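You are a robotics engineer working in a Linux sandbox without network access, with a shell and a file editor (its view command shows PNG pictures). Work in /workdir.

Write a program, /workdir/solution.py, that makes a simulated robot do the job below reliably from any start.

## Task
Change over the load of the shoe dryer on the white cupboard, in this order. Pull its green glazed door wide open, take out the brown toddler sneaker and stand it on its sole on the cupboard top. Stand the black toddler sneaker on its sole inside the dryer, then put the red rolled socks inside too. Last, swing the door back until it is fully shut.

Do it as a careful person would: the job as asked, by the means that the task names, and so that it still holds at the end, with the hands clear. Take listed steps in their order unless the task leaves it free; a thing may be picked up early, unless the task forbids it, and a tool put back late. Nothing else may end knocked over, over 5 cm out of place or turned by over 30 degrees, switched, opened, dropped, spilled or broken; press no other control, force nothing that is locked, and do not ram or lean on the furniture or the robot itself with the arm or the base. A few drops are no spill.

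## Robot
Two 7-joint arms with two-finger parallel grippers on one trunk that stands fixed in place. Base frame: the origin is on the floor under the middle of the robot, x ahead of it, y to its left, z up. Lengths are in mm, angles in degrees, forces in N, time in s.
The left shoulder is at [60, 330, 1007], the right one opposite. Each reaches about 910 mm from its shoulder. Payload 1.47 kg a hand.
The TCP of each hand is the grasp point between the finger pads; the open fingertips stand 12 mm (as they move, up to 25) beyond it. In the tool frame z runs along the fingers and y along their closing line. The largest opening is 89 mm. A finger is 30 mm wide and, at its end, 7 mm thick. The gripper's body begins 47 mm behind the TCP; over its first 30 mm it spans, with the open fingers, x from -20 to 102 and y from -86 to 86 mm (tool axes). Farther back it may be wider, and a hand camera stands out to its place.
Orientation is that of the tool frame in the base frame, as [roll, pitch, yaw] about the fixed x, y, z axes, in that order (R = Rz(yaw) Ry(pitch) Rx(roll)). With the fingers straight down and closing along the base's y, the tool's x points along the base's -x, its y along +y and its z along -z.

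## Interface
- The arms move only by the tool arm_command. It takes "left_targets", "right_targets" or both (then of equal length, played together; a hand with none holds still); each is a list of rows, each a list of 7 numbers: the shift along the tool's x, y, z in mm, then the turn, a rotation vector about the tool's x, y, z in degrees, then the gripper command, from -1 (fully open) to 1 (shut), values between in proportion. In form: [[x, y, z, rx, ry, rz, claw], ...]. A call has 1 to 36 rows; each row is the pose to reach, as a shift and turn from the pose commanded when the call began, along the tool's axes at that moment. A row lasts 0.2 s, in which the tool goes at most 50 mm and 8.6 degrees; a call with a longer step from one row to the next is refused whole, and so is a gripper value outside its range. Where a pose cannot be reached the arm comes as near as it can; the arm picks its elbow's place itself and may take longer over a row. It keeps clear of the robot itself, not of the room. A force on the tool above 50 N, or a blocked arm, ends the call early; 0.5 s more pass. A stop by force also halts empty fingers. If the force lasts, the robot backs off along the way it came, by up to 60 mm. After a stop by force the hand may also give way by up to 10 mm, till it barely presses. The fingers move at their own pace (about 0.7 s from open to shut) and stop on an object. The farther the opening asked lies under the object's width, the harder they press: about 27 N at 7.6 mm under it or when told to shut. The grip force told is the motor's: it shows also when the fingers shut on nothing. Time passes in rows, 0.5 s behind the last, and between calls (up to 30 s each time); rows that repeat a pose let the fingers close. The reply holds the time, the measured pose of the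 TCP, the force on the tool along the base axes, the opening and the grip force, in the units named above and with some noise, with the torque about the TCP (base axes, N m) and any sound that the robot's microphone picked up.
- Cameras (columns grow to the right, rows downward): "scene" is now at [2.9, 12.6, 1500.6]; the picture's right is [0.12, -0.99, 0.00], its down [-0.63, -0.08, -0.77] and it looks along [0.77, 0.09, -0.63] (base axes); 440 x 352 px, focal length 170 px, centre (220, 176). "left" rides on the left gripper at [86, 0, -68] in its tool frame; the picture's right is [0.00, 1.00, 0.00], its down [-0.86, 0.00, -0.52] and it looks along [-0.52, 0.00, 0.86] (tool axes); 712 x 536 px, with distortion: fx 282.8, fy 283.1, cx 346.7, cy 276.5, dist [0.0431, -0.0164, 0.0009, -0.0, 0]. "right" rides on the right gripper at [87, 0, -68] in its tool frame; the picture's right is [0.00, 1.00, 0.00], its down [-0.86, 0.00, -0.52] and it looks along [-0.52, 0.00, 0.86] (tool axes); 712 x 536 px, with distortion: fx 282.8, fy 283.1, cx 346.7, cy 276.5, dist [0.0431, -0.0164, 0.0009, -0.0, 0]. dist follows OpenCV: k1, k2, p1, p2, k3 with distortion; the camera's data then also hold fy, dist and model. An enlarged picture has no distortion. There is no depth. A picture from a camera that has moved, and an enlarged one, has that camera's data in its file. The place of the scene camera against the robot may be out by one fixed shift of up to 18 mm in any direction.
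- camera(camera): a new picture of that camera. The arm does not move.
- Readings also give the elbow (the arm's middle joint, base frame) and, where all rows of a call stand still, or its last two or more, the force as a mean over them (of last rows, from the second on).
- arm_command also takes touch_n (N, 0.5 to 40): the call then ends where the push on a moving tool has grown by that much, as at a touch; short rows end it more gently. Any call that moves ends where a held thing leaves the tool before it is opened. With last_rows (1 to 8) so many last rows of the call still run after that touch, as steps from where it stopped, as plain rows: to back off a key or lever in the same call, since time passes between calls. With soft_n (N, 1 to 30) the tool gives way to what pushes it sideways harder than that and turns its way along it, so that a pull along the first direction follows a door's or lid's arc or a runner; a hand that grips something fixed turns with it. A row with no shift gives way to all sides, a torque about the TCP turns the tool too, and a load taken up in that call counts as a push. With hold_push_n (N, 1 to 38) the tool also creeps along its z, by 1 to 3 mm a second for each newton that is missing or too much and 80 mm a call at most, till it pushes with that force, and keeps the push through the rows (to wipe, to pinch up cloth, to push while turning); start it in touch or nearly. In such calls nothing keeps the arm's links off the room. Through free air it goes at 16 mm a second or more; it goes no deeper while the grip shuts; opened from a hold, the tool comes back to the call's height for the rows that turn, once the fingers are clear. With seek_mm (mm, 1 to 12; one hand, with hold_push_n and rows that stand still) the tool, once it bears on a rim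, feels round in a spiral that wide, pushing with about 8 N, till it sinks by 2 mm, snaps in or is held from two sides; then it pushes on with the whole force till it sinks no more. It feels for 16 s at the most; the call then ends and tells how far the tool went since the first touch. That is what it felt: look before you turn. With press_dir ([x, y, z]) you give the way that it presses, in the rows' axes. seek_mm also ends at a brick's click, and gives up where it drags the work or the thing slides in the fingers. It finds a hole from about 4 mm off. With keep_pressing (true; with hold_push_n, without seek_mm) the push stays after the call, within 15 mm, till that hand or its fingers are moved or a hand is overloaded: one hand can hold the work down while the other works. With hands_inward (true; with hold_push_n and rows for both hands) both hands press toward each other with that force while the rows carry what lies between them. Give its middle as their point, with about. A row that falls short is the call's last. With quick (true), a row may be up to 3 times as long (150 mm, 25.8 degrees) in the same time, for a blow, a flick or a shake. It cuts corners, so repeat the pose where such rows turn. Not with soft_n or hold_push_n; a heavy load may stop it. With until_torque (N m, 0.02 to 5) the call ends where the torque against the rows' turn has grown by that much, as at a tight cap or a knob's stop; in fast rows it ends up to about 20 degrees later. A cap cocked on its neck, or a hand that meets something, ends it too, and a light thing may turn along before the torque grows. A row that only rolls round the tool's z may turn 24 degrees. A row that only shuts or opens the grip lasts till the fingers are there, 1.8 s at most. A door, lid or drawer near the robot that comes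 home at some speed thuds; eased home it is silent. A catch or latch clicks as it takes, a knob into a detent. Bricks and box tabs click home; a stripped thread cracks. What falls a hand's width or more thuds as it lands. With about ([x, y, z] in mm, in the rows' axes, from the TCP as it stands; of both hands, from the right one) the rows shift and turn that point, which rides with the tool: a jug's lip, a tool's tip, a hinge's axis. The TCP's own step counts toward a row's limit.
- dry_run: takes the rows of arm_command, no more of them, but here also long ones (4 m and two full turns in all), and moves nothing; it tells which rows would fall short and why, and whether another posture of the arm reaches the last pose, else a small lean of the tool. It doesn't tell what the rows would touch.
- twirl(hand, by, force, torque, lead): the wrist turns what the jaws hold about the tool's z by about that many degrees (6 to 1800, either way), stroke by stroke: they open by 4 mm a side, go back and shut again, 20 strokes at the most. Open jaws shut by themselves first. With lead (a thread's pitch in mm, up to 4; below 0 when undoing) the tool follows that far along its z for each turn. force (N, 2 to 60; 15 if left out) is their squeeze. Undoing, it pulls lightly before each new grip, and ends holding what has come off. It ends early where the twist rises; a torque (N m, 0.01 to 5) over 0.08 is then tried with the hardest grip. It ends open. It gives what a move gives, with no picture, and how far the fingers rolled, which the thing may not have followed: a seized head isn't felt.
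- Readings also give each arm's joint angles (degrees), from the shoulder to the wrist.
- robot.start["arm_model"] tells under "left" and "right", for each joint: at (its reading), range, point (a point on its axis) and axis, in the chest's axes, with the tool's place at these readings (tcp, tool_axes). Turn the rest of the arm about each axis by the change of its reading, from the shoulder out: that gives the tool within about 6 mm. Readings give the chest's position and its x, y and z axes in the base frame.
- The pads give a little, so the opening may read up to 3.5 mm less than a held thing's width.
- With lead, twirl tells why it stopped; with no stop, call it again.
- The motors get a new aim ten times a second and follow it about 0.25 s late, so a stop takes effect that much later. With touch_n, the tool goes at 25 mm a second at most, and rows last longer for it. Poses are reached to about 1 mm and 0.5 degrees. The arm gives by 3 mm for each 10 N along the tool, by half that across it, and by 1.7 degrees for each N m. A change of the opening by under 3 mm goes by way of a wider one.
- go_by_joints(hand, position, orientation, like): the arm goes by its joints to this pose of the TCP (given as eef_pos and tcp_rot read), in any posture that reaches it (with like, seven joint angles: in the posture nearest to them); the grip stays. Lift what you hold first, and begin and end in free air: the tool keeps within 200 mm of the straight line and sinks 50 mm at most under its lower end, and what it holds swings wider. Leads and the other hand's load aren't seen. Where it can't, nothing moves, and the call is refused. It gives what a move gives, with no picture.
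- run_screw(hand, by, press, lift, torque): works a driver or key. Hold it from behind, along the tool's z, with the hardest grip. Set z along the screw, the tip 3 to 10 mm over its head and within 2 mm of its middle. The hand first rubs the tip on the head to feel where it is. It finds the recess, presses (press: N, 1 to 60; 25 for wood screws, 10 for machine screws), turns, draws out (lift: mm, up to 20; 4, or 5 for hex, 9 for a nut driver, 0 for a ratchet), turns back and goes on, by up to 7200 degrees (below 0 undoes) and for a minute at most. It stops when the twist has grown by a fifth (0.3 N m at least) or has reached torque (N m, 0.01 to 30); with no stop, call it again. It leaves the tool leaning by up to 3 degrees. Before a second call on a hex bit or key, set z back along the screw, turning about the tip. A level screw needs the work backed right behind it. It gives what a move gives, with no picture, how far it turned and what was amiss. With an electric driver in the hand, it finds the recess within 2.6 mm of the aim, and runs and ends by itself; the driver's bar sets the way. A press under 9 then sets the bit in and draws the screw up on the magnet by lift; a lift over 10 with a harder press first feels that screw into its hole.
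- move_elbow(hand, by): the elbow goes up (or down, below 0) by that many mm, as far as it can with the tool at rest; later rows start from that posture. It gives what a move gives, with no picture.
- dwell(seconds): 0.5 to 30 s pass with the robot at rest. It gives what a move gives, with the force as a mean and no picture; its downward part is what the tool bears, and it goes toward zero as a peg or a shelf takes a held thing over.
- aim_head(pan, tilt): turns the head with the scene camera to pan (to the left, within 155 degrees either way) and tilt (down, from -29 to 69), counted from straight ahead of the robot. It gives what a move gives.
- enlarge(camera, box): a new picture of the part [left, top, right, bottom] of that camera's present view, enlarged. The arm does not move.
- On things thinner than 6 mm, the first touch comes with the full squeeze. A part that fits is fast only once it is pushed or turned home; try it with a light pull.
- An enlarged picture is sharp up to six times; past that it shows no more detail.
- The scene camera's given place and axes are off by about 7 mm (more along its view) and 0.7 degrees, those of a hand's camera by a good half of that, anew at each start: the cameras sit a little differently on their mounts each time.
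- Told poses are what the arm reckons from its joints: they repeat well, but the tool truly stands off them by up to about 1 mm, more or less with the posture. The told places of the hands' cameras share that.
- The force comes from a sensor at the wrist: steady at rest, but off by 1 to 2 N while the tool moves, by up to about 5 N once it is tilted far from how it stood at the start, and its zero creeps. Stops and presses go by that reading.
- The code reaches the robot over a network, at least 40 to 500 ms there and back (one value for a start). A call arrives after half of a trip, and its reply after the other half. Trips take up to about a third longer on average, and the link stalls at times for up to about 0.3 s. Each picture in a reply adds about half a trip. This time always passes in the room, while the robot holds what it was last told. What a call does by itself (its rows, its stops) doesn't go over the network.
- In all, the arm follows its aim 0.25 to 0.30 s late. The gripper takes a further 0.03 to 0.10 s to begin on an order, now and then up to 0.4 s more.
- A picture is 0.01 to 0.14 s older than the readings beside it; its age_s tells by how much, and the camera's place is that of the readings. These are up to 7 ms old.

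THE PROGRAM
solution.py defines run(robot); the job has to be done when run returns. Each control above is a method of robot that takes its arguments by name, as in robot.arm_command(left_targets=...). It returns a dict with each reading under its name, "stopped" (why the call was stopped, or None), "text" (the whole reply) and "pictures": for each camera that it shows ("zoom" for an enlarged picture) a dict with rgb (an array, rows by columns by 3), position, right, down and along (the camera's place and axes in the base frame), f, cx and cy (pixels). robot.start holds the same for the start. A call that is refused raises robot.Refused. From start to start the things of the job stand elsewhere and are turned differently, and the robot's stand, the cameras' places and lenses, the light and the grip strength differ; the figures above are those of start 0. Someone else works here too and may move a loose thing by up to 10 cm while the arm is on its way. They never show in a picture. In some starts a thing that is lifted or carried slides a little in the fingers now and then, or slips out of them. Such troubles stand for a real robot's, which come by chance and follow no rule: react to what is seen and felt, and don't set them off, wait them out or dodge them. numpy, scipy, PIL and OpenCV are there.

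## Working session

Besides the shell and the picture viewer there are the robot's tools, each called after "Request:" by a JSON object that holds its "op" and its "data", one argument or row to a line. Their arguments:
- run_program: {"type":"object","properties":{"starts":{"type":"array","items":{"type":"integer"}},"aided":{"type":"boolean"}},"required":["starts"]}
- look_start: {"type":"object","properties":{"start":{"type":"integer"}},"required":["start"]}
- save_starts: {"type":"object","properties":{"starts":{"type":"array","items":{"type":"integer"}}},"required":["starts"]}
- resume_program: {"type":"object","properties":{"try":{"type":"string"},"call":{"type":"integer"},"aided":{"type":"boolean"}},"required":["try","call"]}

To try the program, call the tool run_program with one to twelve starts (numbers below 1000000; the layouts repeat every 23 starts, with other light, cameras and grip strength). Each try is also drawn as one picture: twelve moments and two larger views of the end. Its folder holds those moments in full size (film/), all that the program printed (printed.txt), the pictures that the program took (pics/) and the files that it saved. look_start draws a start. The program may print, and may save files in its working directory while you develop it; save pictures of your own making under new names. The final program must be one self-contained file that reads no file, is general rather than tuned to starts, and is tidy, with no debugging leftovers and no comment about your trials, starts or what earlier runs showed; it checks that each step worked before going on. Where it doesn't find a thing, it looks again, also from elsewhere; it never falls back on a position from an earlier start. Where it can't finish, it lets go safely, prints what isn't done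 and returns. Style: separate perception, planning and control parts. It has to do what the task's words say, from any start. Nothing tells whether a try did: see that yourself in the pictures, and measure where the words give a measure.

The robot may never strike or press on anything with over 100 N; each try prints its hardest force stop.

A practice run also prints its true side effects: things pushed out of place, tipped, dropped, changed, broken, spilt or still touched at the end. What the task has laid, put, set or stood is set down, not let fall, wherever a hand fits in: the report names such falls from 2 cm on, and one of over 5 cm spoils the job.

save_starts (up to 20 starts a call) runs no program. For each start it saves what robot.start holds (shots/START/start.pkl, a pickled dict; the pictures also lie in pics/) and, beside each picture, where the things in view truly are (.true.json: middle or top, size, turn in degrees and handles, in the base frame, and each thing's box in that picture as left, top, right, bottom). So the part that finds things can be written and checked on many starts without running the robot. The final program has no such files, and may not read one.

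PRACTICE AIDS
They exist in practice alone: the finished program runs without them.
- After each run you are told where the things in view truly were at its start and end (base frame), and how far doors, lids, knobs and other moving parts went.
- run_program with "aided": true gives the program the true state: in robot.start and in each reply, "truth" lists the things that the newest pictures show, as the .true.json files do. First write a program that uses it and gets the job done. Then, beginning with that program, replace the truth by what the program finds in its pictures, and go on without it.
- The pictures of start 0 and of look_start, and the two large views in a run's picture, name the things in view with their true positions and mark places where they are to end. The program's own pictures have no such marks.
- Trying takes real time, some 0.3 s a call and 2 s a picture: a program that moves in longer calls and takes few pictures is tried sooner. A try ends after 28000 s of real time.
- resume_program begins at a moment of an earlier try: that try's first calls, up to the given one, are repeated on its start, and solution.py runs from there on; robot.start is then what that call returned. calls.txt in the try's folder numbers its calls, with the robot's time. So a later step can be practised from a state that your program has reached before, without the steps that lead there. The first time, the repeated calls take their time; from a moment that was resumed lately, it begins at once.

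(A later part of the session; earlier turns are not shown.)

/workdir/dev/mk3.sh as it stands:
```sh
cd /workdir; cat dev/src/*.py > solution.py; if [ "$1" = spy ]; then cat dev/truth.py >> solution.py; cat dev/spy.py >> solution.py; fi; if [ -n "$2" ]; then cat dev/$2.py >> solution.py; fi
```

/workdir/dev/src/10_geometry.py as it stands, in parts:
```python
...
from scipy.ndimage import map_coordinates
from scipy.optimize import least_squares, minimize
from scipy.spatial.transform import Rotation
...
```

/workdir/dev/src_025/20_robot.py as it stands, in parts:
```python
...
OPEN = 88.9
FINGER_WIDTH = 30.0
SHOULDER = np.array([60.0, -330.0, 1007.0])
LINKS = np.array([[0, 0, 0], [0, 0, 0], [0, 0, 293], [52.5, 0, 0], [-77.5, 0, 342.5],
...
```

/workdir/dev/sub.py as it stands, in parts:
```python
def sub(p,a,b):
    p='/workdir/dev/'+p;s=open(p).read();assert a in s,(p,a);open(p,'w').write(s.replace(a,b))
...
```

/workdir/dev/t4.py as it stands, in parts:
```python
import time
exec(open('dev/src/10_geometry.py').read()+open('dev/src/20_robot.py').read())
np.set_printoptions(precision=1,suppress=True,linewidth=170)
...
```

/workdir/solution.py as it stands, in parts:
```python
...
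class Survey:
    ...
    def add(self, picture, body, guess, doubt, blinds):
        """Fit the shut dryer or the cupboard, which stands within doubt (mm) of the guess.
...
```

```bash
cd /workdir && cat dev/src/40_pictures.py dev/src/42_survey.py
```

```text
# ======================================================================================
# Perception: pictures
# ======================================================================================

class Picture:
    """An undistorted picture in channels that hardly depend on the light and the colour cast.

    light is the log of the brightness; red (against green) and yellow (against blue) are log
    ratios that vanish on white; green is the plain excess of green. eye is the camera's pose,
    and clear marks the pixels that show the room rather than the own hand.
    """

    def __init__(self, camera, data, opening=OPEN):
        self.camera, self.opening = camera, opening
        self.told = shift(*data['position'])
        self.told[:3, :3] = np.c_[data['right'], data['down'], data['along']]
        self.eye = self.told
        self.tool = self.told @ invert(CAMERA_MOUNT) if camera in HANDS else None
        self.focal = np.array([data['f'], data.get('fy', data['f'])], float)
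        self.centre = np.array([data['cx'], data['cy']], float) - 0.5
        self.size = np.array(data['rgb'].shape[1::-1])
        rgb, self.inside = self._undistorted(data)
        logs = np.log(rgb + 6)
        self.light = logs.mean(2)
        bright = self.light > np.percentile(self.light, 60)
        red, yellow = logs[..., 0] - logs[..., 1], logs[..., 1] - logs[..., 2]
        cast = np.median(red[bright])
        self.red, self.yellow = red - cast, yellow - np.median(yellow[bright])
        self.green = np.exp(logs[..., 1] - np.median(self.light[bright])) * (1 - np.exp(self.red))
        self.clear = self.inside if self.tool is None else self.inside & ~self._own_hand()

    def _undistorted(self, data):
        matrix = np.r_[np.c_[np.diag(self.focal), self.centre], [[0, 0, 1]]]
        maps = cv2.initUndistortRectifyMap(matrix, np.array(data.get('dist', np.zeros(5)), float),
                                           None, matrix, tuple(self.size.tolist()), cv2.CV_32FC1)
        rgb = cv2.remap(np.float32(data['rgb']), *maps, cv2.INTER_LINEAR, None, cv2.BORDER_REPLICATE)
        source = np.stack(maps, -1)
        return cv2.GaussianBlur(rgb, (0, 0), 1.0), ((source > 1) & (source < self.size - 2)).all(-1)

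    def _own_hand(self):
        """The pixels that the fingers and the gripper's body may cover."""
        mask = np.zeros(self.size[::-1], np.uint8)
        mask[int(0.87 * self.size[1]):] = 1
        fingers = finger_balls(self.opening)
        spokes = np.r_[np.eye(3), -np.eye(3)]
        points = fingers.centres[:, None] + (fingers.radii[:, None, None] + 4) * spokes
        for side, part in product((0, 1), (slice(0, 7), slice(5, 10), slice(7, None))):
            pixels = self.pixels(transform(self.tool, points[side::2][part].reshape(-1, 3)))
            cv2.fillConvexPoly(mask, cv2.convexHull(np.int32(pixels)), 1)
        return cv2.dilate(mask, np.ones((13, 13), np.uint8)) > 0

    def project(self, local):
        """Pixels of points in the camera's frame."""
        return local[..., :2] / np.maximum(local[..., 2:], 10.0) * self.focal + self.centre

    def pixels(self, points):
        return self.project(transform(invert(self.eye), points))

    def rays(self, pixels):
        """Lines of sight in the base frame, each one mm deep."""
        flat = (pixels - self.centre) / self.focal
        return flat @ self.eye[:3, :2].T + self.eye[:3, 2]

    @staticmethod
    def sample(channel, pixels, outside=0.0):
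        return map_coordinates(channel, [pixels[..., 1], pixels[..., 0]], np.float32, 1, cval=outside)

    def shows(self, points, blinds):
        """Which points lie in the picture, behind neither the own hand nor one of the blinds."""
        origin = self.eye[:3, 3]
        shown = self.sample(self.clear, self.pixels(points)) > 0.99
        shown &= (points - origin) @ self.eye[:3, 2] > 20
        for blind in blinds:
            shown &= blind.entry(origin, points - origin) > 0.985
        return shown


# ======================================================================================
# Perception: the furniture, and how the cameras sit
# ======================================================================================

X, Y, Z = np.eye(3)
MOUNT_ERRORS = {'scene': (15, 15, 15, 0.8, 0.8, 0.8), 'right': (4, 4, 4, 0.4, 0.4, 0.4),
                'left': (4, 4, 4, 0.4, 0.4, 0.4)}


@dataclass
class Matches:
    """Points of a body and where a picture shows them: on lines with these normals."""
    points: np.ndarray
    pixels: np.ndarray
    normals: np.ndarray
    sought: int

    def misses(self, picture, body_in_camera):
        told = picture.project(transform(body_in_camera, self.points))
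        return ((told - self.pixels) * self.normals).sum(1)


class Edges:
    """Straight edges of a body, as points, and how they look in a picture.

    A segment is two ends and the normals of the two faces that meet in it. look takes the values
    of a channel inside, on and outside an edge to a strength, which is 1 for a faint edge.
    With outline, an edge counts only where just one of its faces is turned to the camera.
    """

    def __init__(self, segments, spacing, channel, look, spread=2, outline=True):
        rows = []
        for a, b, first, second in np.array(segments, float):
            length = np.linalg.norm(b - a)
            count = int(np.ceil(length / spacing))
            rows += [(a + (i + 0.5) / count * (b - a), (b - a) / length, first, second)
                     for i in range(count)]
        self.points, self.along, self.first, self.second = np.swapaxes(rows, 0, 1)
        self.channel, self.look, self.spread, self.outline = channel, look, spread, outline

    def seen(self, picture, pose, blinds):
        """For poses of the body: its points' pixels, the outward normals there, and which count."""
        points = transform(pose, self.points)
        pixels = picture.pixels(points)
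        along = picture.pixels(transform(pose, self.points + self.along)) - pixels
        outward = picture.pixels(transform(pose, self.points + self.first + self.second)) - pixels
        normals = along[..., ::-1] * (1, -1) / (np.linalg.norm(along, axis=-1, keepdims=True) + 1e-9)
        normals *= np.sign((normals * outward).sum(-1, keepdims=True))
        to_eye = transform(invert(pose), picture.eye[:3, 3])[..., None, :] - self.points
        facing = [(to_eye * face).sum(-1) > 0 for face in (self.first, self.second)]
        counts = facing[0] ^ facing[1] if self.outline else facing[0] | facing[1]
        return pixels, normals, counts if blinds is None else counts & picture.shows(points, blinds)

    def strength(self, picture, pixels, normals):
        channel, along = getattr(picture, self.channel), normals[..., ::-1] * (1, -1)
        return self.look(*[sum(picture.sample(channel, pixels + across * normals + step * along)
                               for step in (-3, 0, 3)) / 3
                           for across in (-self.spread, 0, self.spread)])

    def support(self, picture, poses, blinds):
        """For each pose of the body, on how many of its points the picture shows an edge."""
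        pixels, normals, counts = self.seen(picture, poses, blinds)
        return (np.tanh(self.strength(picture, pixels, normals).clip(-0.5) / 2) * counts).sum(-1)

    def match(self, picture, pose, blinds, reach):
        """The Matches within reach (mm) of where the edges are expected."""
        pixels, normals, counts = self.seen(picture, pose, blinds)
        points, pixels, normals = self.points[counts], pixels[counts], normals[counts]
        depth = transform(invert(picture.eye) @ pose, points)[:, 2:]
        offsets = np.clip(reach * picture.focal[0] / depth, 3, 30) * np.linspace(-1, 1, 41)
        spots = pixels[:, None] + offsets[..., None] * normals[:, None]
        strength = self.strength(picture, spots, normals[:, None])
        best = (strength * np.linspace(-1, 1, 41) ** 2 * -0.5 + strength).argmax(1)
        near = np.abs(offsets - np.take_along_axis(offsets, best[:, None], 1)) < 3
        peak = (strength * near).max(1)
        weights = np.maximum(strength - 0.6 * peak[:, None], 0) * near + 1e-9
        found = (spots * weights[..., None]).sum(1) / weights.sum(1, keepdims=True)
        good = (peak > 1) & (best % 40 > 0)
        return Matches(points[good], found[good], normals[good], len(points))


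def door_edges():
    """The rims of the green frame, front and back, outside and round the window."""
    segments, bevel = [], 1.5
    outer = (bevel - DRYER_WIDTH, -bevel), (DOOR_BOTTOM + bevel, DOOR_TOP - bevel)
    faces = (bevel, -X), (DOOR_THICKNESS - bevel, X)
    for (ys, zs), out in (outer, 1), (WINDOW, -1):
        for (x, face), (i, sign) in product(faces, ((0, -out), (1, out))):
            segments += [((x, ys[i], zs[0] + 8), (x, ys[i], zs[1] - 8), face, sign * Y),
                         ((x, ys[0] + 8, zs[i]), (x, ys[1] - 8, zs[i]), face, sign * Z)]
    return Edges(segments, 14.0, 'green', lambda inside, _, outside: (inside - outside) / 0.025)


def finger_edges():
    """The outline of the open fingers' pads, in the tool frame."""
    segments, tip, near, far = [], finger_linkage(OPEN)[2], 14.0, -15.0
    for side in (1, -1):
        y, back = side * OPEN / 2, side * (OPEN / 2 + 7.5)
        segments += [((near, y + side * 2, tip), (near, back - side * 2, tip), X, Z),
                     ((near - 5, y, tip), (far + 5, y, tip), -side * Y, Z),
                     ((far, y, tip - 4), (far, y, tip - 26), -side * Y, -X),
                     ((near, back, tip - 2), (near, back, tip - 12), side * Y, X)]
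    return Edges(segments, 2.0, 'light', lambda inside, _, outside: (outside - inside) / 0.25)


DOOR_EDGES, FINGER_EDGES = door_edges(), finger_edges()
SEAM = Edges([((-1, 25, TOP), (-1, 800, TOP), Z, -X)], 14.0, 'light',
             lambda inside, on, outside: (np.minimum(inside, outside) - on) / 0.025, 4, False)
RIGHT_RIM = Edges([((10, 0, TOP), (380, 0, TOP), Z, -Y)], 12.0, 'light',
                  lambda inside, _, outside: (inside - outside) / 0.08, 2, False)


def find_dryer(picture):
    """The rough pose of the shut dryer, from the green frame of its door; None if not in view."""
    (right, left), (low, high) = WINDOW
    shares = np.linspace(0.1, 0.9, 5)

    def ring(ys, zs):
        return np.array([(0, y, np.interp(s, (0, 1), zs)) for y in ys for s in shares]
                        + [(0, np.interp(s, (0, 1), ys), z) for z in zs for s in shares])

    frame = ring(((right - DRYER_WIDTH) / 2, left / 2), ((low + DOOR_BOTTOM) / 2, (high + DOOR_TOP) / 2))
    beside = np.r_[ring((right + 30, left - 30), (low + 35, high - 35)),
                   ring((-DRYER_WIDTH - 35, 35), (DOOR_BOTTOM - 40, DOOR_TOP + 35))]
    green = cv2.GaussianBlur(np.clip(-picture.red / 0.15, 0, 1), (0, 0), 1.5)
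    x, y = np.array(list(product(range(350, 1100, 12), range(-500, 1000, 12)))).T
    best, score = None, 0.4
    for yaw in range(-70, 71, 5):
        poses = planar(x, y, 0, yaw)
        on = picture.sample(green, picture.pixels(transform(poses, frame))).mean(1)
        poses, on = poses[on > score], on[on > score]
        scores = on - picture.sample(green, picture.pixels(transform(poses, beside))).mean(1)
        if scores.max(initial=0) > score:
            best, score = poses[scores.argmax()], scores.max()
    return best


def find_cupboard(pictures, room):
    """The rough pose of the cupboard under the dryer, from its front seam and right rim, or None."""
    pose, pivot = room.dryer @ shift(y=-DRYER_WIDTH - 200), shift(y=DRYER_WIDTH)
    x, yaw = np.array(list(product(np.arange(-150, 100, 2.0), np.arange(-20, 20, 0.5)))).T
    blinds = [Box(room.dryer, (0, -DRYER_WIDTH, TOP), (DRYER_DEPTH, 0, DRYER_TOP))]
    for edges, steps in ((SEAM, pivot @ planar(x, 0, 0, yaw) @ invert(pivot)),
                         (RIGHT_RIM, shift(y=np.arange(-350, 80, 1.5)))):
        poses = pose @ steps
        support = np.concatenate([sum(edges.support(picture, part, blinds) for picture in pictures)
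                                  for part in np.array_split(poses, 20)])
        if support.max() < 8:
            return None
        pose = poses[support.argmax()]
    return pose


def find_door_angle(picture, room):
    """The door's angle as the picture shows it, or None."""
    angles = np.arange(-2, 114, 0.25)
    support = DOOR_EDGES.support(picture, room.door(angles), room.casing())
    return angles[support.argmax()] if support.max() > 12 else None


class Survey:
    """Fits the furniture and the cameras' mounts to the edges in the pictures taken so far."""

    BODY_EDGES = {'dryer': [DOOR_EDGES], 'cupboard': [SEAM, RIGHT_RIM]}

    def __init__(self):
        self.mounts = {camera: np.zeros(6) for camera in MOUNT_ERRORS}
        self.bodies = {name: np.eye(4) for name in self.BODY_EDGES}
        self.found = []

    def place(self, picture):
        picture.eye = picture.told @ small_motion(self.mounts[picture.camera])
        return picture

    def calibrate(self, picture):
        """Correct the mount of a hand's camera by its open fingers, as long as that tells more."""
        known = sum(len(matches.points) for other, body, matches in self.found
                    if body == 'tool' and other.camera == picture.camera)
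        if picture.camera in HANDS and picture.opening > OPEN - 1 and known < 120:
            self._fit(picture, 'tool', (7, 4, 2.5),
                      lambda reach: [FINGER_EDGES.match(picture, picture.tool, None, reach)])
        return self.place(picture)

    def add(self, picture, body, guess, doubt, blinds):
        """Fit the shut dryer or the cupboard, which stands within doubt (mm) of the guess.

        Tells whether the picture bears the fit out; if not, the picture is left aside.
        """
        before, groups = (self.mounts, self.bodies, self.found), self.BODY_EDGES[body]
        steps = np.linspace(-doubt, doubt, 41)
        poses = shift(*np.array(list(product(steps, steps))).T) @ guess
        support = sum(edges.support(self.place(picture), poses, ()) for edges in groups)
        self.bodies = {**self.bodies, body: poses[support.argmax()]}
        fitted = self._fit(picture, body, (14, 9, 6), lambda reach: [
            edges.match(picture, self.bodies[body], blinds, reach) for edges in groups])
        relative = invert(self.place(picture).eye) @ self.bodies[body]
        if all((np.abs(matches.misses(picture, relative)) < 1.5).sum() > max(8, 0.45 * matches.sought)
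               for matches in fitted):
            return True
        self.mounts, self.bodies, self.found = before
        return False

    def _fit(self, picture, body, reaches, match):
        earlier = self.found
        for reach in reaches:
            self.place(picture)
            fitted = match(reach)
            self.found = earlier + [(picture, body, matches) for matches in fitted]
            self._solve()
        return fitted

    def _solve(self):
        start, errors = self.bodies, np.ravel(list(MOUNT_ERRORS.values()))

        def unpack(values):
            bodies = {name: pose @ planar(x, y, 0, yaw) for (name, pose), (x, y, yaw)
                      in zip(start.items(), values[:6].reshape(2, 3))}
            return bodies, dict(zip(MOUNT_ERRORS, values[6:].reshape(-1, 6)))

        def misses(values):
            bodies, mounts = unpack(values)
            mounts = {camera: small_motion(mount) for camera, mount in mounts.items()}
            pixels = np.concatenate([
                matches.misses(picture, invert(picture.told @ mounts[picture.camera])
                               @ bodies.get(body, picture.tool))
                for picture, body, matches in self.found])
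            return np.r_[0.4 * pixels / (1 + pixels ** 2) ** 0.25, values[:6] / 80, values[6:] / errors]

        values = np.r_[np.zeros(6), np.ravel(list(self.mounts.values()))]
        self.bodies, self.mounts = unpack(least_squares(misses, values, method='lm', max_nfev=600).x)
```

```bash
cd /workdir && cat dev/src/44_things.py dev/src/50_motion_planning.py dev/src/52_door_planning.py dev/src/58_view_planning.py
```

```text
# ======================================================================================
# Perception: the loose things
# ======================================================================================

IN_VIEW, PARTLY_IN_VIEW = 0.7, 0.5
AGREES, AGREES_WELL = 0.45, 0.55
ROLLS = {BROWN: (0, SIDE_ROLL, -SIDE_ROLL), BLACK: (0, SIDE_ROLL, -SIDE_ROLL), SOCKS: (0,)}


def shoe_rings(sections):
    """Rings of points from rows (x, right, left, foot, shoulder, top right, top left, top)."""
    x, right, left, foot, shoulder, top_right, top_left, top = np.array(sections, float).T
    outline = [(right, foot), (right, shoulder), (top_right, top), (top_left, top),
               (left, shoulder), (left, foot)]
    return np.stack([np.c_[x, y, z] for y, z in outline], 1)


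def roll_rings(length, width, height, middle):
    angles = np.linspace(0, 2 * np.pi, 12, endpoint=False)
    return np.array([np.c_[0 * angles + x, width / 2 * np.cos(angles), middle + height / 2 * np.sin(angles)]
                     for x in (-length / 2, length / 2)])


# The coloured part of each thing, without the margins that planning adds.
OUTLINES = {
    BROWN: shoe_rings([(-65, -9, 10, 1, 20, -6, 7, 57), (-57, -18, 20, 1, 20, -14, 14, 55),
                       (-29, -21, 21, 1, 17, -15, 18, 52), (-7, -22, 21, 1, 12, -9, 7, 61),
                       (11, -27, 27, 1, 11, -6, 5, 47), (38, -28, 30, 2, 13, -10, 10, 32),
                       (56, -18, 24, 3, 14, -8, 11, 28), (65, -4, 9, 3, 14, -4, 5, 21)]),
    BLACK: shoe_rings([(-65, -9, 5, 14, 21, -8, 7, 60), (-55, -19, 14, 16, 21, -15, 14, 53),
                       (-28, -21, 18, 16, 22, -16, 17, 50), (-9, -22, 19, 15, 20, -9, 13, 59),
                       (15, -27, 24, 13, 22, -8, 7, 47), (39, -26, 29, 13, 20, -13, 12, 34),
                       (57, -18, 24, 15, 19, -11, 11, 27), (66, -7, 11, 17, 23, -5, 6, 25)]),
    SOCKS: roll_rings(82, 56, 51, 29),
}


def ramp(values, middle, width):
    return np.clip((values - middle) / width, -1, 1)


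def closed(channel, size, form=cv2.MORPH_ELLIPSE):
    """The channel without the dark parts that are narrower than size."""
    return cv2.morphologyEx(channel, cv2.MORPH_CLOSE,
                            cv2.getStructuringElement(form, (int(size) // 2 * 2 + 1,) * 2))


def colour_evidence(picture, name, scale):
    """For each pixel, from -1 to 1, whether it shows the thing; scale is in pixels per mm.

    It is 0 where the pixel shows one of the other things, which may stand in front.
    """
    red, yellow = (cv2.GaussianBlur(channel, (0, 0), 1.0) for channel in (picture.red, picture.yellow))
    socks = ramp(red - yellow, 0.38, 0.12)
    brown = np.minimum(ramp(red + yellow, 0.24, 0.1), -socks)
    light = closed(picture.light, 18 * scale)
    around = closed(light, 100 * scale, cv2.MORPH_RECT)
    black = np.minimum(ramp(around - light, 0.7, 0.3), ramp(-red - yellow, -0.35, 0.1))
    evidence = {SOCKS: socks, BROWN: brown, BLACK: black}
    own = evidence.pop(name)
    return np.where(np.maximum(*evidence.values()) > 0, np.maximum(own, 0), own)


def rim_evidence(picture, scale, usable):
    """A field whose sum over a patch tells how sharply the picture brightens across its rim."""
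    light = cv2.GaussianBlur(closed(picture.light, 10 * scale), (0, 0), max(1.5 * scale, 1.0))
    slopes = [np.tanh(slope * scale / 0.15) * usable for slope in np.gradient(light)]
    return 20 * scale * sum(np.gradient(slope, axis=axis) for axis, slope in enumerate(slopes))


class Sighting:
    """What one picture tells about one thing that is about at the given point."""

    def __init__(self, picture, room, name, near):
        self.picture, self.name, self.rings = picture, name, OUTLINES[name]
        origin = picture.eye[:3, 3]
        depth = max((near - origin) @ picture.eye[:3, 2], 80.0)
        self.scale = picture.focal[0] / depth
        coarse = np.stack(np.meshgrid(*(np.arange(1.5, size, 4) for size in picture.size)), -1)
        rays = picture.rays(coarse)
        backdrop = replace(room.back_wall(), low=(CUPBOARD_DEPTH - 50, -50, TOP))
        casing, door, surface = (np.min([solid.entry(origin, rays) for solid in solids], 0) for solids
                                 in (room.casing(), room.door_solids(), room.surfaces() + [backdrop]))
        floor = np.minimum((RACK + 20 - origin[2]) / np.minimum(rays[..., 2], -1e-3), depth - 40)
        visible = picture.clear & ~self._fine(np.minimum(casing, door) < floor)
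        cluttered = self._fine(np.minimum(casing, surface) >= door)
        evidence = colour_evidence(picture, name, self.scale)
        self.evidence = np.float32(np.where(cluttered, np.minimum(evidence, 0), evidence) * visible)
        self.field = self.evidence
        if name == BLACK:
            self.field = np.float32(self.field + rim_evidence(picture, self.scale, visible & ~cluttered))

    def _fine(self, mask):
        grown = cv2.dilate(np.uint8(mask), np.ones((3, 3), np.uint8))
        return cv2.resize(grown, tuple(self.picture.size.tolist()), interpolation=cv2.INTER_NEAREST) > 0

    def silhouette(self, pose, margin=0):
        """The mask of the thing's coloured part, and the part of the picture that it lies in."""
        pixels = self.picture.pixels(transform(pose, self.rings))
        low = np.clip(pixels.min((0, 1)) - margin, 0, self.picture.size - 2).astype(int)
        high = np.clip(pixels.max((0, 1)) + margin + 2, low + 1, self.picture.size).astype(int)
        mask = np.zeros((high - low)[::-1], np.uint8)
        corners = np.int32((pixels - low) * 8)
        for i in range(len(corners) - 1):
            cv2.fillConvexPoly(mask, cv2.convexHull(corners[i:i + 2].reshape(-1, 2)), 1, shift=3)
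        return mask, np.s_[low[1]:high[1], low[0]:high[0]]

    def score(self, pose):
        """The evidence inside the silhouette, as an area in square mm."""
        mask, part = self.silhouette(pose)
        return float(np.vdot(self.field[part], mask)) / self.scale ** 2

    def judge(self, pose):
        """The share of the thing that is in view, and how well that part agrees, up to 1."""
        margin = int(15 * self.scale) + 1
        mask, part = self.silhouette(pose, margin)
        outline = self.picture.pixels(transform(pose, self.rings.reshape(-1, 3)))
        whole = cv2.contourArea(cv2.convexHull(np.float32(outline)))
        band = cv2.dilate(mask, np.ones((2 * margin + 1,) * 2, np.uint8)) - mask
        evidence = self.evidence[part]
        told = (mask * (evidence != 0)).sum()
        if self.name == BLACK and told:
            # Its shadow is dark too, but not as dark as the sneaker itself.
            light = self.picture.light[part]
            band *= light < np.percentile(light[mask * evidence != 0], 70) + 0.15
        wrong = (mask * (evidence < 0)).sum() + (band * (evidence > 0)).sum()
        return told / whole, 1 - wrong / max(told, 1)

    def bears_out(self, pose):
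        in_view, agreement = self.judge(pose)
        return in_view > PARTLY_IN_VIEW and agreement > AGREES_WELL

    def seeds(self, room):
        """Rough places of the thing, from the largest patches of its colour."""
        patches = cv2.morphologyEx(np.uint8(self.evidence > 0), cv2.MORPH_OPEN,
                                   np.ones((int(10 * self.scale) + 1,) * 2, np.uint8))
        _, _, stats, middles = cv2.connectedComponentsWithStats(patches)
        origin, places = self.picture.eye[:3, 3], []
        for i in np.argsort(-stats[1:, cv2.CC_STAT_AREA])[:6] + 1:
            ray = self.picture.rays(middles[i])
            for level in (TOP, RACK):
                place = origin + ray * (level + 35 - origin[2]) / min(ray[2], -1e-3)
                if room.level_at(place) == level and stats[i, cv2.CC_STAT_AREA] > 500 * self.scale ** 2:
                    places.append(shift(*place[:2], level))
        return places


def nudged(pose, moves):
    """The pose after level shifts and turns about the thing's middle."""
    level = planar(*middle_of(pose), yaw_of(pose))
    return level @ moves @ invert(level) @ pose


def climb(score, pose, steps):
    """The best score near the given pose and where it is, by ever shorter shifts and turns."""
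    best = score(pose)
    ways = np.array([(1, 0, 0, 0), (0, 1, 0, 0), (0, 0, 0, 1.5)])
    for step in steps:
        moves = planar(*(step * np.vstack([ways, -ways])).T)
        for _ in range(8):
            better, there = best_fit((score(near), near) for near in nudged(pose, moves))
            if better <= best:
                break
            best, pose = better, there
    return best, pose


def best_fit(fits):
    return max(fits, key=lambda fit: fit[0], default=(0, None))


def refine(score, pose):
    """The best score near the given pose and where it is, either way round."""
    return best_fit(climb(score, start, (8, 4, 2, 1)) for start in nudged(pose, turn('z', (0, 180))))


def search_thing(picture, room, name):
    """The pose of the thing, wherever the picture shows it on the cupboard or the rack, or None."""
    origin, along = picture.eye[:3, 3], picture.eye[:3, 2]
    middle = origin + along * np.clip((origin[2] - TOP) / max(-along[2], 0.1), 200, 500)
    shape, found = SHAPES[name], []
    for seed, roll in product(Sighting(picture, room, name, middle).seeds(room), ROLLS[name]):
        sighting = Sighting(picture, room, name, middle_of(seed))
        rough = [climb(sighting.score, seed @ turn('z', yaw) @ shape.resting(roll), (12, 6))
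                 for yaw in range(0, 360, 45)]
        for _, pose in sorted(rough, key=lambda fit: -fit[0])[:3]:
            score, pose = refine(sighting.score, pose)
            if (sighting.bears_out(pose) and room.level_at(middle_of(pose)) == seed[2, 3]
                    and shape.balls.at(pose).gap(room.casing()) > -8):
                found.append((score, pose))
    return best_fit(found)[1]


def observe(picture, room, name):
    """The room with the thing where the picture shows it, and whether the picture does show it.

    A thing that is gone from its place and is not seen elsewhere drops out of the room.
    """
    known = room.things.get(name)
    if known is not None:
        sighting = Sighting(picture, room, name, middle_of(known))
        in_view, agreement = sighting.judge(known)
        if in_view < PARTLY_IN_VIEW or (in_view < IN_VIEW and agreement > 0):
            return room, False
        _, pose = climb(sighting.score, known, (4, 2, 1))
        if max(separation(known, pose)) < 10 and sighting.judge(pose)[1] > AGREES:
            return room.with_thing(name, pose), True
    pose = search_thing(picture, room, name)
    return (room.without(name), False) if pose is None else (room.with_thing(name, pose), True)


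def find_stance(pictures, room, name):
    """The sneaker's pose, on its sole or on a side, that pictures from several sides agree on, or None."""
    shape, known = SHAPES[name], room.things[name]
    sightings = [Sighting(picture, room, name, middle_of(known)) for picture in pictures]

    def score(pose):
        return sum(sighting.score(pose) for sighting in sightings)

    _, pose = best_fit(refine(score, shape.place(known) @ turn('z', yaw) @ shape.resting(roll))
                       for roll, yaw in product(ROLLS[name], (0, -25, 25)))
    return pose if any(sighting.bears_out(pose) for sighting in sightings) else None


# ======================================================================================
# Planning: motions of an arm
# ======================================================================================

ARM_MARGIN = 8.0
FREE_MARGIN = 22.0


@dataclass
class Leg:
    """A stretch of the tool's way, with what the arm has to keep clear of on it.

    The riding solids are given in the tool's frame and move with it.
    """
    waypoints: list
    opening: float
    solids: list
    riding: tuple = ()

    def poses(self):
        return subdivide(self.waypoints)


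@dataclass
class Motion:
    """Named legs that one hand runs one after the other, from a given posture.

    hold is the tool's pose in the frame of what it handles.
    """
    hand: str
    posture: np.ndarray
    legs: dict
    cost: float
    hold: np.ndarray = None


def robot_gap(hand, frames, opening, other_joints):
    """Least distance of the arm from the stand, its own shoulder and the other arm."""
    arm = ARMS[hand]
    other = ARMS[HANDS[hand == HANDS[0]]]
    other_frames = other.frames(other_joints)
    grip, other_grip = hand_balls(opening), PALM.at(other_frames[7])
    grip = Balls(grip.centres[::2], grip.radii[::2] + 10).at(frames[..., 7, :, :])
    far, near = arm.balls(frames, (4, 5)), arm.balls(frames, (0, 1))
    moving, other_arm = arm.balls(frames, (2, 3, 4, 5)), other.balls(other_frames)
    return np.min([grip.gap(STAND, 60.0), moving.gap(STAND, 60.0), grip.gap_to_balls(near),
                   far.gap_to_balls(near), grip.gap_to_balls(other_arm),
                   moving.gap_to_balls(other_arm), grip.gap_to_balls(other_grip),
                   moving.gap_to_balls(other_grip)], 0)


def fit_posture(hand, legs, other_joints, tries=20):
    """The Motion with the best first posture from which the arm runs the legs, or None."""
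    arm = ARMS[hand]
    ways = {name: leg.poses() for name, leg in legs.items()}
    if max(arm.overreach(poses).max() for poses in ways.values()) > -4:
        return None
    first = arm.postures(next(iter(ways.values()))[0])
    first = first[arm.strain(first) < 200]
    first = first[::max(1, len(first) // tries)]
    joints, strain, gap = first, np.zeros(len(first)), np.full(len(first), 40.0)
    for name, leg in legs.items():
        if not len(first):
            return None
        path, kept = arm.follow(joints, ways[name])
        first, path, strain, gap = first[kept], path[kept], strain[kept], gap[kept]
        if not len(first):
            return None
        frames = arm.frames(path)
        bulk = arm.balls(frames)
        gap = np.minimum(gap, bulk.gap(leg.solids, 40.0).min(1))
        gap = np.minimum(gap, bulk.at(invert(ways[name])).gap(leg.riding, 40.0).min(1))
        gap = np.minimum(gap, robot_gap(hand, frames[:, ::2], leg.opening, other_joints).min(1) - 5)
        strain = np.maximum(strain, arm.strain(path).max(1))
        kept = gap > ARM_MARGIN
        first, joints, strain, gap = first[kept], path[kept, -1], strain[kept], gap[kept]
    if not len(first):
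        return None
    cost = strain / 10 + (40 - gap) / 3
    return Motion(hand, first[cost.argmin()], legs, cost.min())


def plan_retreat(room, hand, pose, opening):
    """The end of the roomiest short way by which a hand draws back from where it is."""
    def roominess(end):
        gaps = hand_balls(opening).at(subdivide([pose, end], 10)).gap(room.solids(), 30.0)
        return gaps.min() + gaps.mean() - 100 * (ARMS[hand].overreach(end) > -4)

    outward = -room.dryer[:3, 0]
    directions = -pose[:3, 2], Z, outward + Z, outward + 0.3 * Z
    return max((moved(pose, 80 * way / np.linalg.norm(way)) for way in directions), key=roominess)


class RoutePlanner:
    """Finds a way by the joints through free air for an empty hand, by growing two trees.

    It keeps away from the shunned postures as from an obstacle.
    """

    def __init__(self, hand, opening, solids, other_joints, start, goal, shunned):
        self.hand, self.arm, self.opening = hand, ARMS[hand], opening
        self.solids, self.other_joints, self.shunned = solids, other_joints, shunned
        self.ends = np.array([start, goal])
        self.end_gaps = self.gaps(self.ends)

    def gaps(self, joints):
        frames = self.arm.frames(joints)
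        return np.min([hand_balls(self.opening).at(frames[..., 7, :, :]).gap(self.solids, 40.0),
                       self.arm.balls(frames).gap(self.solids, 40.0) + 8,
                       robot_gap(self.hand, frames, self.opening, self.other_joints) - 20,
                       *(np.abs(joints - posture).max(-1) for posture in self.shunned)], 0)

    def advance(self, a, b):
        """How far the line is clear: by the margin, or near an end by the gap that it has."""
        line = np.linspace(a, b, int(np.abs(b - a).max() / 2.5) + 2)
        ramps = 0.5 * np.abs(line[:, None] - self.ends).max(2)
        needed = np.minimum((self.end_gaps - 2 + ramps).min(1), FREE_MARGIN)
        blocked = np.flatnonzero(self.gaps(line) < needed)
        return line[max(0, blocked[0] - 2)] if len(blocked) else b

    def clear(self, a, b):
        return np.array_equal(self.advance(a, b), b)

    def route(self, random):
        """Postures from start to goal with clear lines between them; none if no way is found."""
        if self.clear(*self.ends):
            return list(self.ends)
        trees = [[[end]] for end in self.ends]
        for attempt in range(1200):
            side = attempt % 2
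            centre = (self.ends[side], self.ends[side], PARKED, EASY_POSTURE)[random.integers(4)]
            target = random.normal(centre, random.uniform(8, 45), 7)
            if self.arm.leeway(target) < 0:
                continue
            branch = self._grow(trees[side], target)
            meeting = self._grow(trees[1 - side], branch[-1])
            if np.array_equal(meeting[-1], branch[-1]):
                path = branch + meeting[-2::-1]
                return self._shortened(path[::-1] if side else path)
        return []

    def _grow(self, tree, target):
        nearest = min(tree, key=lambda branch: np.linalg.norm(branch[-1] - target))
        reached = self.advance(nearest[-1], target)
        if np.array_equal(reached, nearest[-1]):
            return nearest
        tree.append(nearest + [reached])
        return tree[-1]

    def _shortened(self, path):
        for _ in range(2):
            path = [joints for a, b in zip(path, path[1:])
                    for joints in np.linspace(a, b, 4)[:-1]] + path[-1:]
            kept = [0]
            while kept[-1] < len(path) - 1:
                onward = range(len(path) - 1, kept[-1] + 1, -1)
                kept.append(next((i for i in onward if self.clear(path[kept[-1]], path[i])),
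                                 kept[-1] + 1))
            path = [path[i] for i in kept][::-1]
        return path

    def hops(self, a, b):
        """The line cut into pieces on which the tool goes nearly straight.

        They are short near the shoulder's dead point, where the robot may else pick another posture.
        """
        line = np.linspace(a, b, 9)
        points = self.arm.tool(line)[:, :3, 3]
        bow = np.linalg.norm(points - np.linspace(points[0], points[-1], 9), axis=1).max()
        sag = min(points[0, 2], points[-1, 2]) - points[:, 2].min()
        longest = 24 if np.abs(line[:, 1]).min() < 15 else 42
        if bow < 80 and sag < 20 and np.abs(b - a).max() < longest:
            return [b]
        return self.hops(a, line[4]) + self.hops(line[4], b)


# ======================================================================================
# Planning: the door
# ======================================================================================

AJAR, WIDE_OPEN = 35.0, 104.0
HANDLE_OPENING, EDGE_OPENING, EDGE_PLAY = 50.0, 70.0, 5.0


def backed_off(pose, distance):
    return pose @ shift(z=-distance)


def door_arc(room, hold, start, end):
    return list(room.door(np.linspace(start, end, int(abs(end - start) / 2.5) + 2)) @ hold)


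def door_legs(room, hold, start, end, openings):
    """Reach a hold on the door, take it from the angle start to end, and leave it."""
    arc = door_arc(room, hold, start, end)
    fixed = room.surfaces() + room.walls() + room.thing_solids()
    riding = [replace(solid, pose=invert(arc[0]) @ solid.pose) for solid in room.door_solids(start)]
    wide, narrow = openings
    return {'reach': Leg([backed_off(arc[0], 70), arc[0]], wide, fixed + room.door_solids(start)),
            'swing': Leg(arc, narrow, fixed, riding),
            'leave': Leg([arc[-1], backed_off(arc[-1], 70)], wide, fixed + room.door_solids(end))}


def door_motion(room, hand, hold, start, end, openings):
    """The Motion for one hold on the door, or None."""
    legs = door_legs(room, hold, start, end, openings)
    swing = legs['swing']
    for leg in legs.values():
        poses = leg.poses()
        if (hand_balls(leg.opening).at(poses).gap(swing.solids).min() < 15
                or PALM.at(poses).gap(leg.solids).min() < 12):
            return None
    leaf_gap = min(hand_balls(opening).gap(swing.riding[:1], 18.0) for opening in openings)
    motion = leaf_gap > 3 and fit_posture(hand, legs, PARKED)
    return motion and replace(motion, hold=hold, cost=motion.cost - leaf_gap / 4)


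def cheapest(motions):
    return min((motion for motion in motions if motion), key=lambda m: m.cost, default=None)


def plan_handle(room, start, end):
    """Move the door by its handle."""
    attitudes = ((15, 0), (30, 0), (35, 180), (45, 180))
    holds = [backed_off(shift(*HANDLE) @ pointing(heading, pitch) @ turn('z', roll), 6)
             for heading, (pitch, roll) in product((-15, 0, 15, 30), attitudes)]
    return cheapest(door_motion(room, hand, hold, start, end, (HANDLE_OPENING, 12.0))
                    for hand, hold in product(HANDS, holds))


def plan_edge(room, start, end):
    """Move the door with the fingers astride its top edge."""
    holds = [shift(DOOR_THICKNESS / 2, -radius, DOOR_TOP - 8) @ pointing(heading, pitch)
             for radius, (heading, pitch) in product(
                 (200, 250, 300), ((90, 60), (90, 90), (90, 120), (-90, 60), (-90, 90)))]
    openings = EDGE_OPENING, DOOR_THICKNESS + 2 * EDGE_PLAY
    return cheapest(door_motion(room, hand, hold, start, end, openings)
                    for hand, hold in product(HANDS, holds))


# ======================================================================================
# Planning: views
# ======================================================================================

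SIGHT_BELOW_FINGERS = 16.0


def plan_view(room, target, directions, distances, hands=HANDS):
    """A Motion that sets a hand's camera at a distance from the target, with a free sight of it.

    directions are (heading, pitch) of the line of sight, the most wanted first.
    """
    solids, blinds = room.solids(), room.blinds()
    motions = []
    for rank, ((heading, pitch), distance) in enumerate(product(directions, distances)):
        eye = target - pointing(heading, pitch)[:3, 2] * distance
        tool = (shift(*eye) @ pointing(heading, pitch - SIGHT_BELOW_FINGERS)
                @ shift(*-CAMERA_MOUNT[:3, 3]))
        sight = Balls(np.linspace(eye, target, 20)[:-2], np.zeros(18))
        if sight.gap(blinds) < 25 or hand_balls(OPEN).at(tool).gap(solids) < 35:
            continue
        for hand in hands:
            motion = fit_posture(hand, {'view': Leg([tool, tool], OPEN, solids)}, PARKED)
            if motion:
                motions.append(replace(motion, cost=motion.cost + rank))
    return cheapest(motions)


def plan_front_view(room, turned=0.0):
    """A view of the whole shut door."""
    heading = yaw_of(room.dryer) + turned
    return plan_view(room, transform(room.dryer, (-30, -DRYER_WIDTH / 2, HANDLE[2])),
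                     [(heading + side, pitch) for pitch in (30, 40) for side in (0, 20, 35)],
                     (280, 330, 230), HANDS[:1])


def plan_top_view(room, turned=0.0):
    """A view of the cupboard top beside the dryer."""
    heading = yaw_of(room.dryer) + turned
    return plan_view(room, transform(room.dryer, (130, -540, TOP)),
                     [(heading + side, pitch) for pitch in (62, 50) for side in (10, -10, 30)],
                     (370, 440), HANDS[:1])


def plan_rack_view(room, turned=0.0):
    """A view into the dryer."""
    heading = yaw_of(room.dryer) + turned
    return plan_view(room, transform(room.dryer, (110, -210, RACK)),
                     [(heading + side, pitch) for pitch in (48, 38) for side in (0, 20, -20)],
                     (280, 350))


def plan_close_view(room, turned, target):
    """A view of one thing: from high above it, or if turned, from that side."""
    heading = yaw_of(room.dryer)
    directions = (product(heading + turned * np.array((2.0, 1.4, 0.8)), (50, 35)) if turned
                  else product((heading, heading + 25), (80, 60, 42)))
    return plan_view(room, target, list(directions), (230, 300))
```

```bash
cd /workdir && sh dev/mk3.sh && python - <<'EOF'
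import ast,re,collections
src=open('solution.py').read()
t=ast.parse(src)
names=set()
for n in ast.walk(t):
    if isinstance(n,(ast.FunctionDef,ast.ClassDef)): names.add(n.name)
    if isinstance(n,ast.Name) and isinstance(n.ctx,ast.Store): names.add(n.id)
    if isinstance(n,ast.Attribute) and isinstance(n.ctx,ast.Store): names.add(n.attr)
    if isinstance(n,ast.alias): names.add(n.asname or n.name)
    if isinstance(n,ast.arg): names.add(n.arg)
for n in sorted(names):
    if len(re.findall(r'\b'+re.escape(n)+r'\b',src))<2: print('unused',n)
# per function unused locals/args
for f in ast.walk(t):
    if isinstance(f,ast.FunctionDef):
        st={n.id for n in ast.walk(f) if isinstance(n,ast.Name) and isinstance(n.ctx,ast.Store)}|{a.arg for a in f.args.args}
        ld={n.id for n in ast.walk(f) if isinstance(n,ast.Name) and isinstance(n.ctx,ast.Load)}
        u=st-ld-{'_','self'}
        if u: print(f.name,u)
EOF
```

```text
unused FINGER_WIDTH
unused minimize
unused run
```

```bash
cd /workdir/dev && cat > e8.py <<'EOF'
from sub import *
sub('src/20_robot.py',"FINGER_WIDTH = 30.0\n","")
sub('src/10_geometry.py',"import least_squares, minimize","import least_squares")
EOF
python e8.py; cd ..; sh dev/mk3.sh; python -m py_compile solution.py && grep -c "" solution.py; grep -n "truth\|pickle\|open(" solution.py; cp solution.py dev/sol_034.py; cp -r dev/src dev/src_034
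```

```text
2360
```

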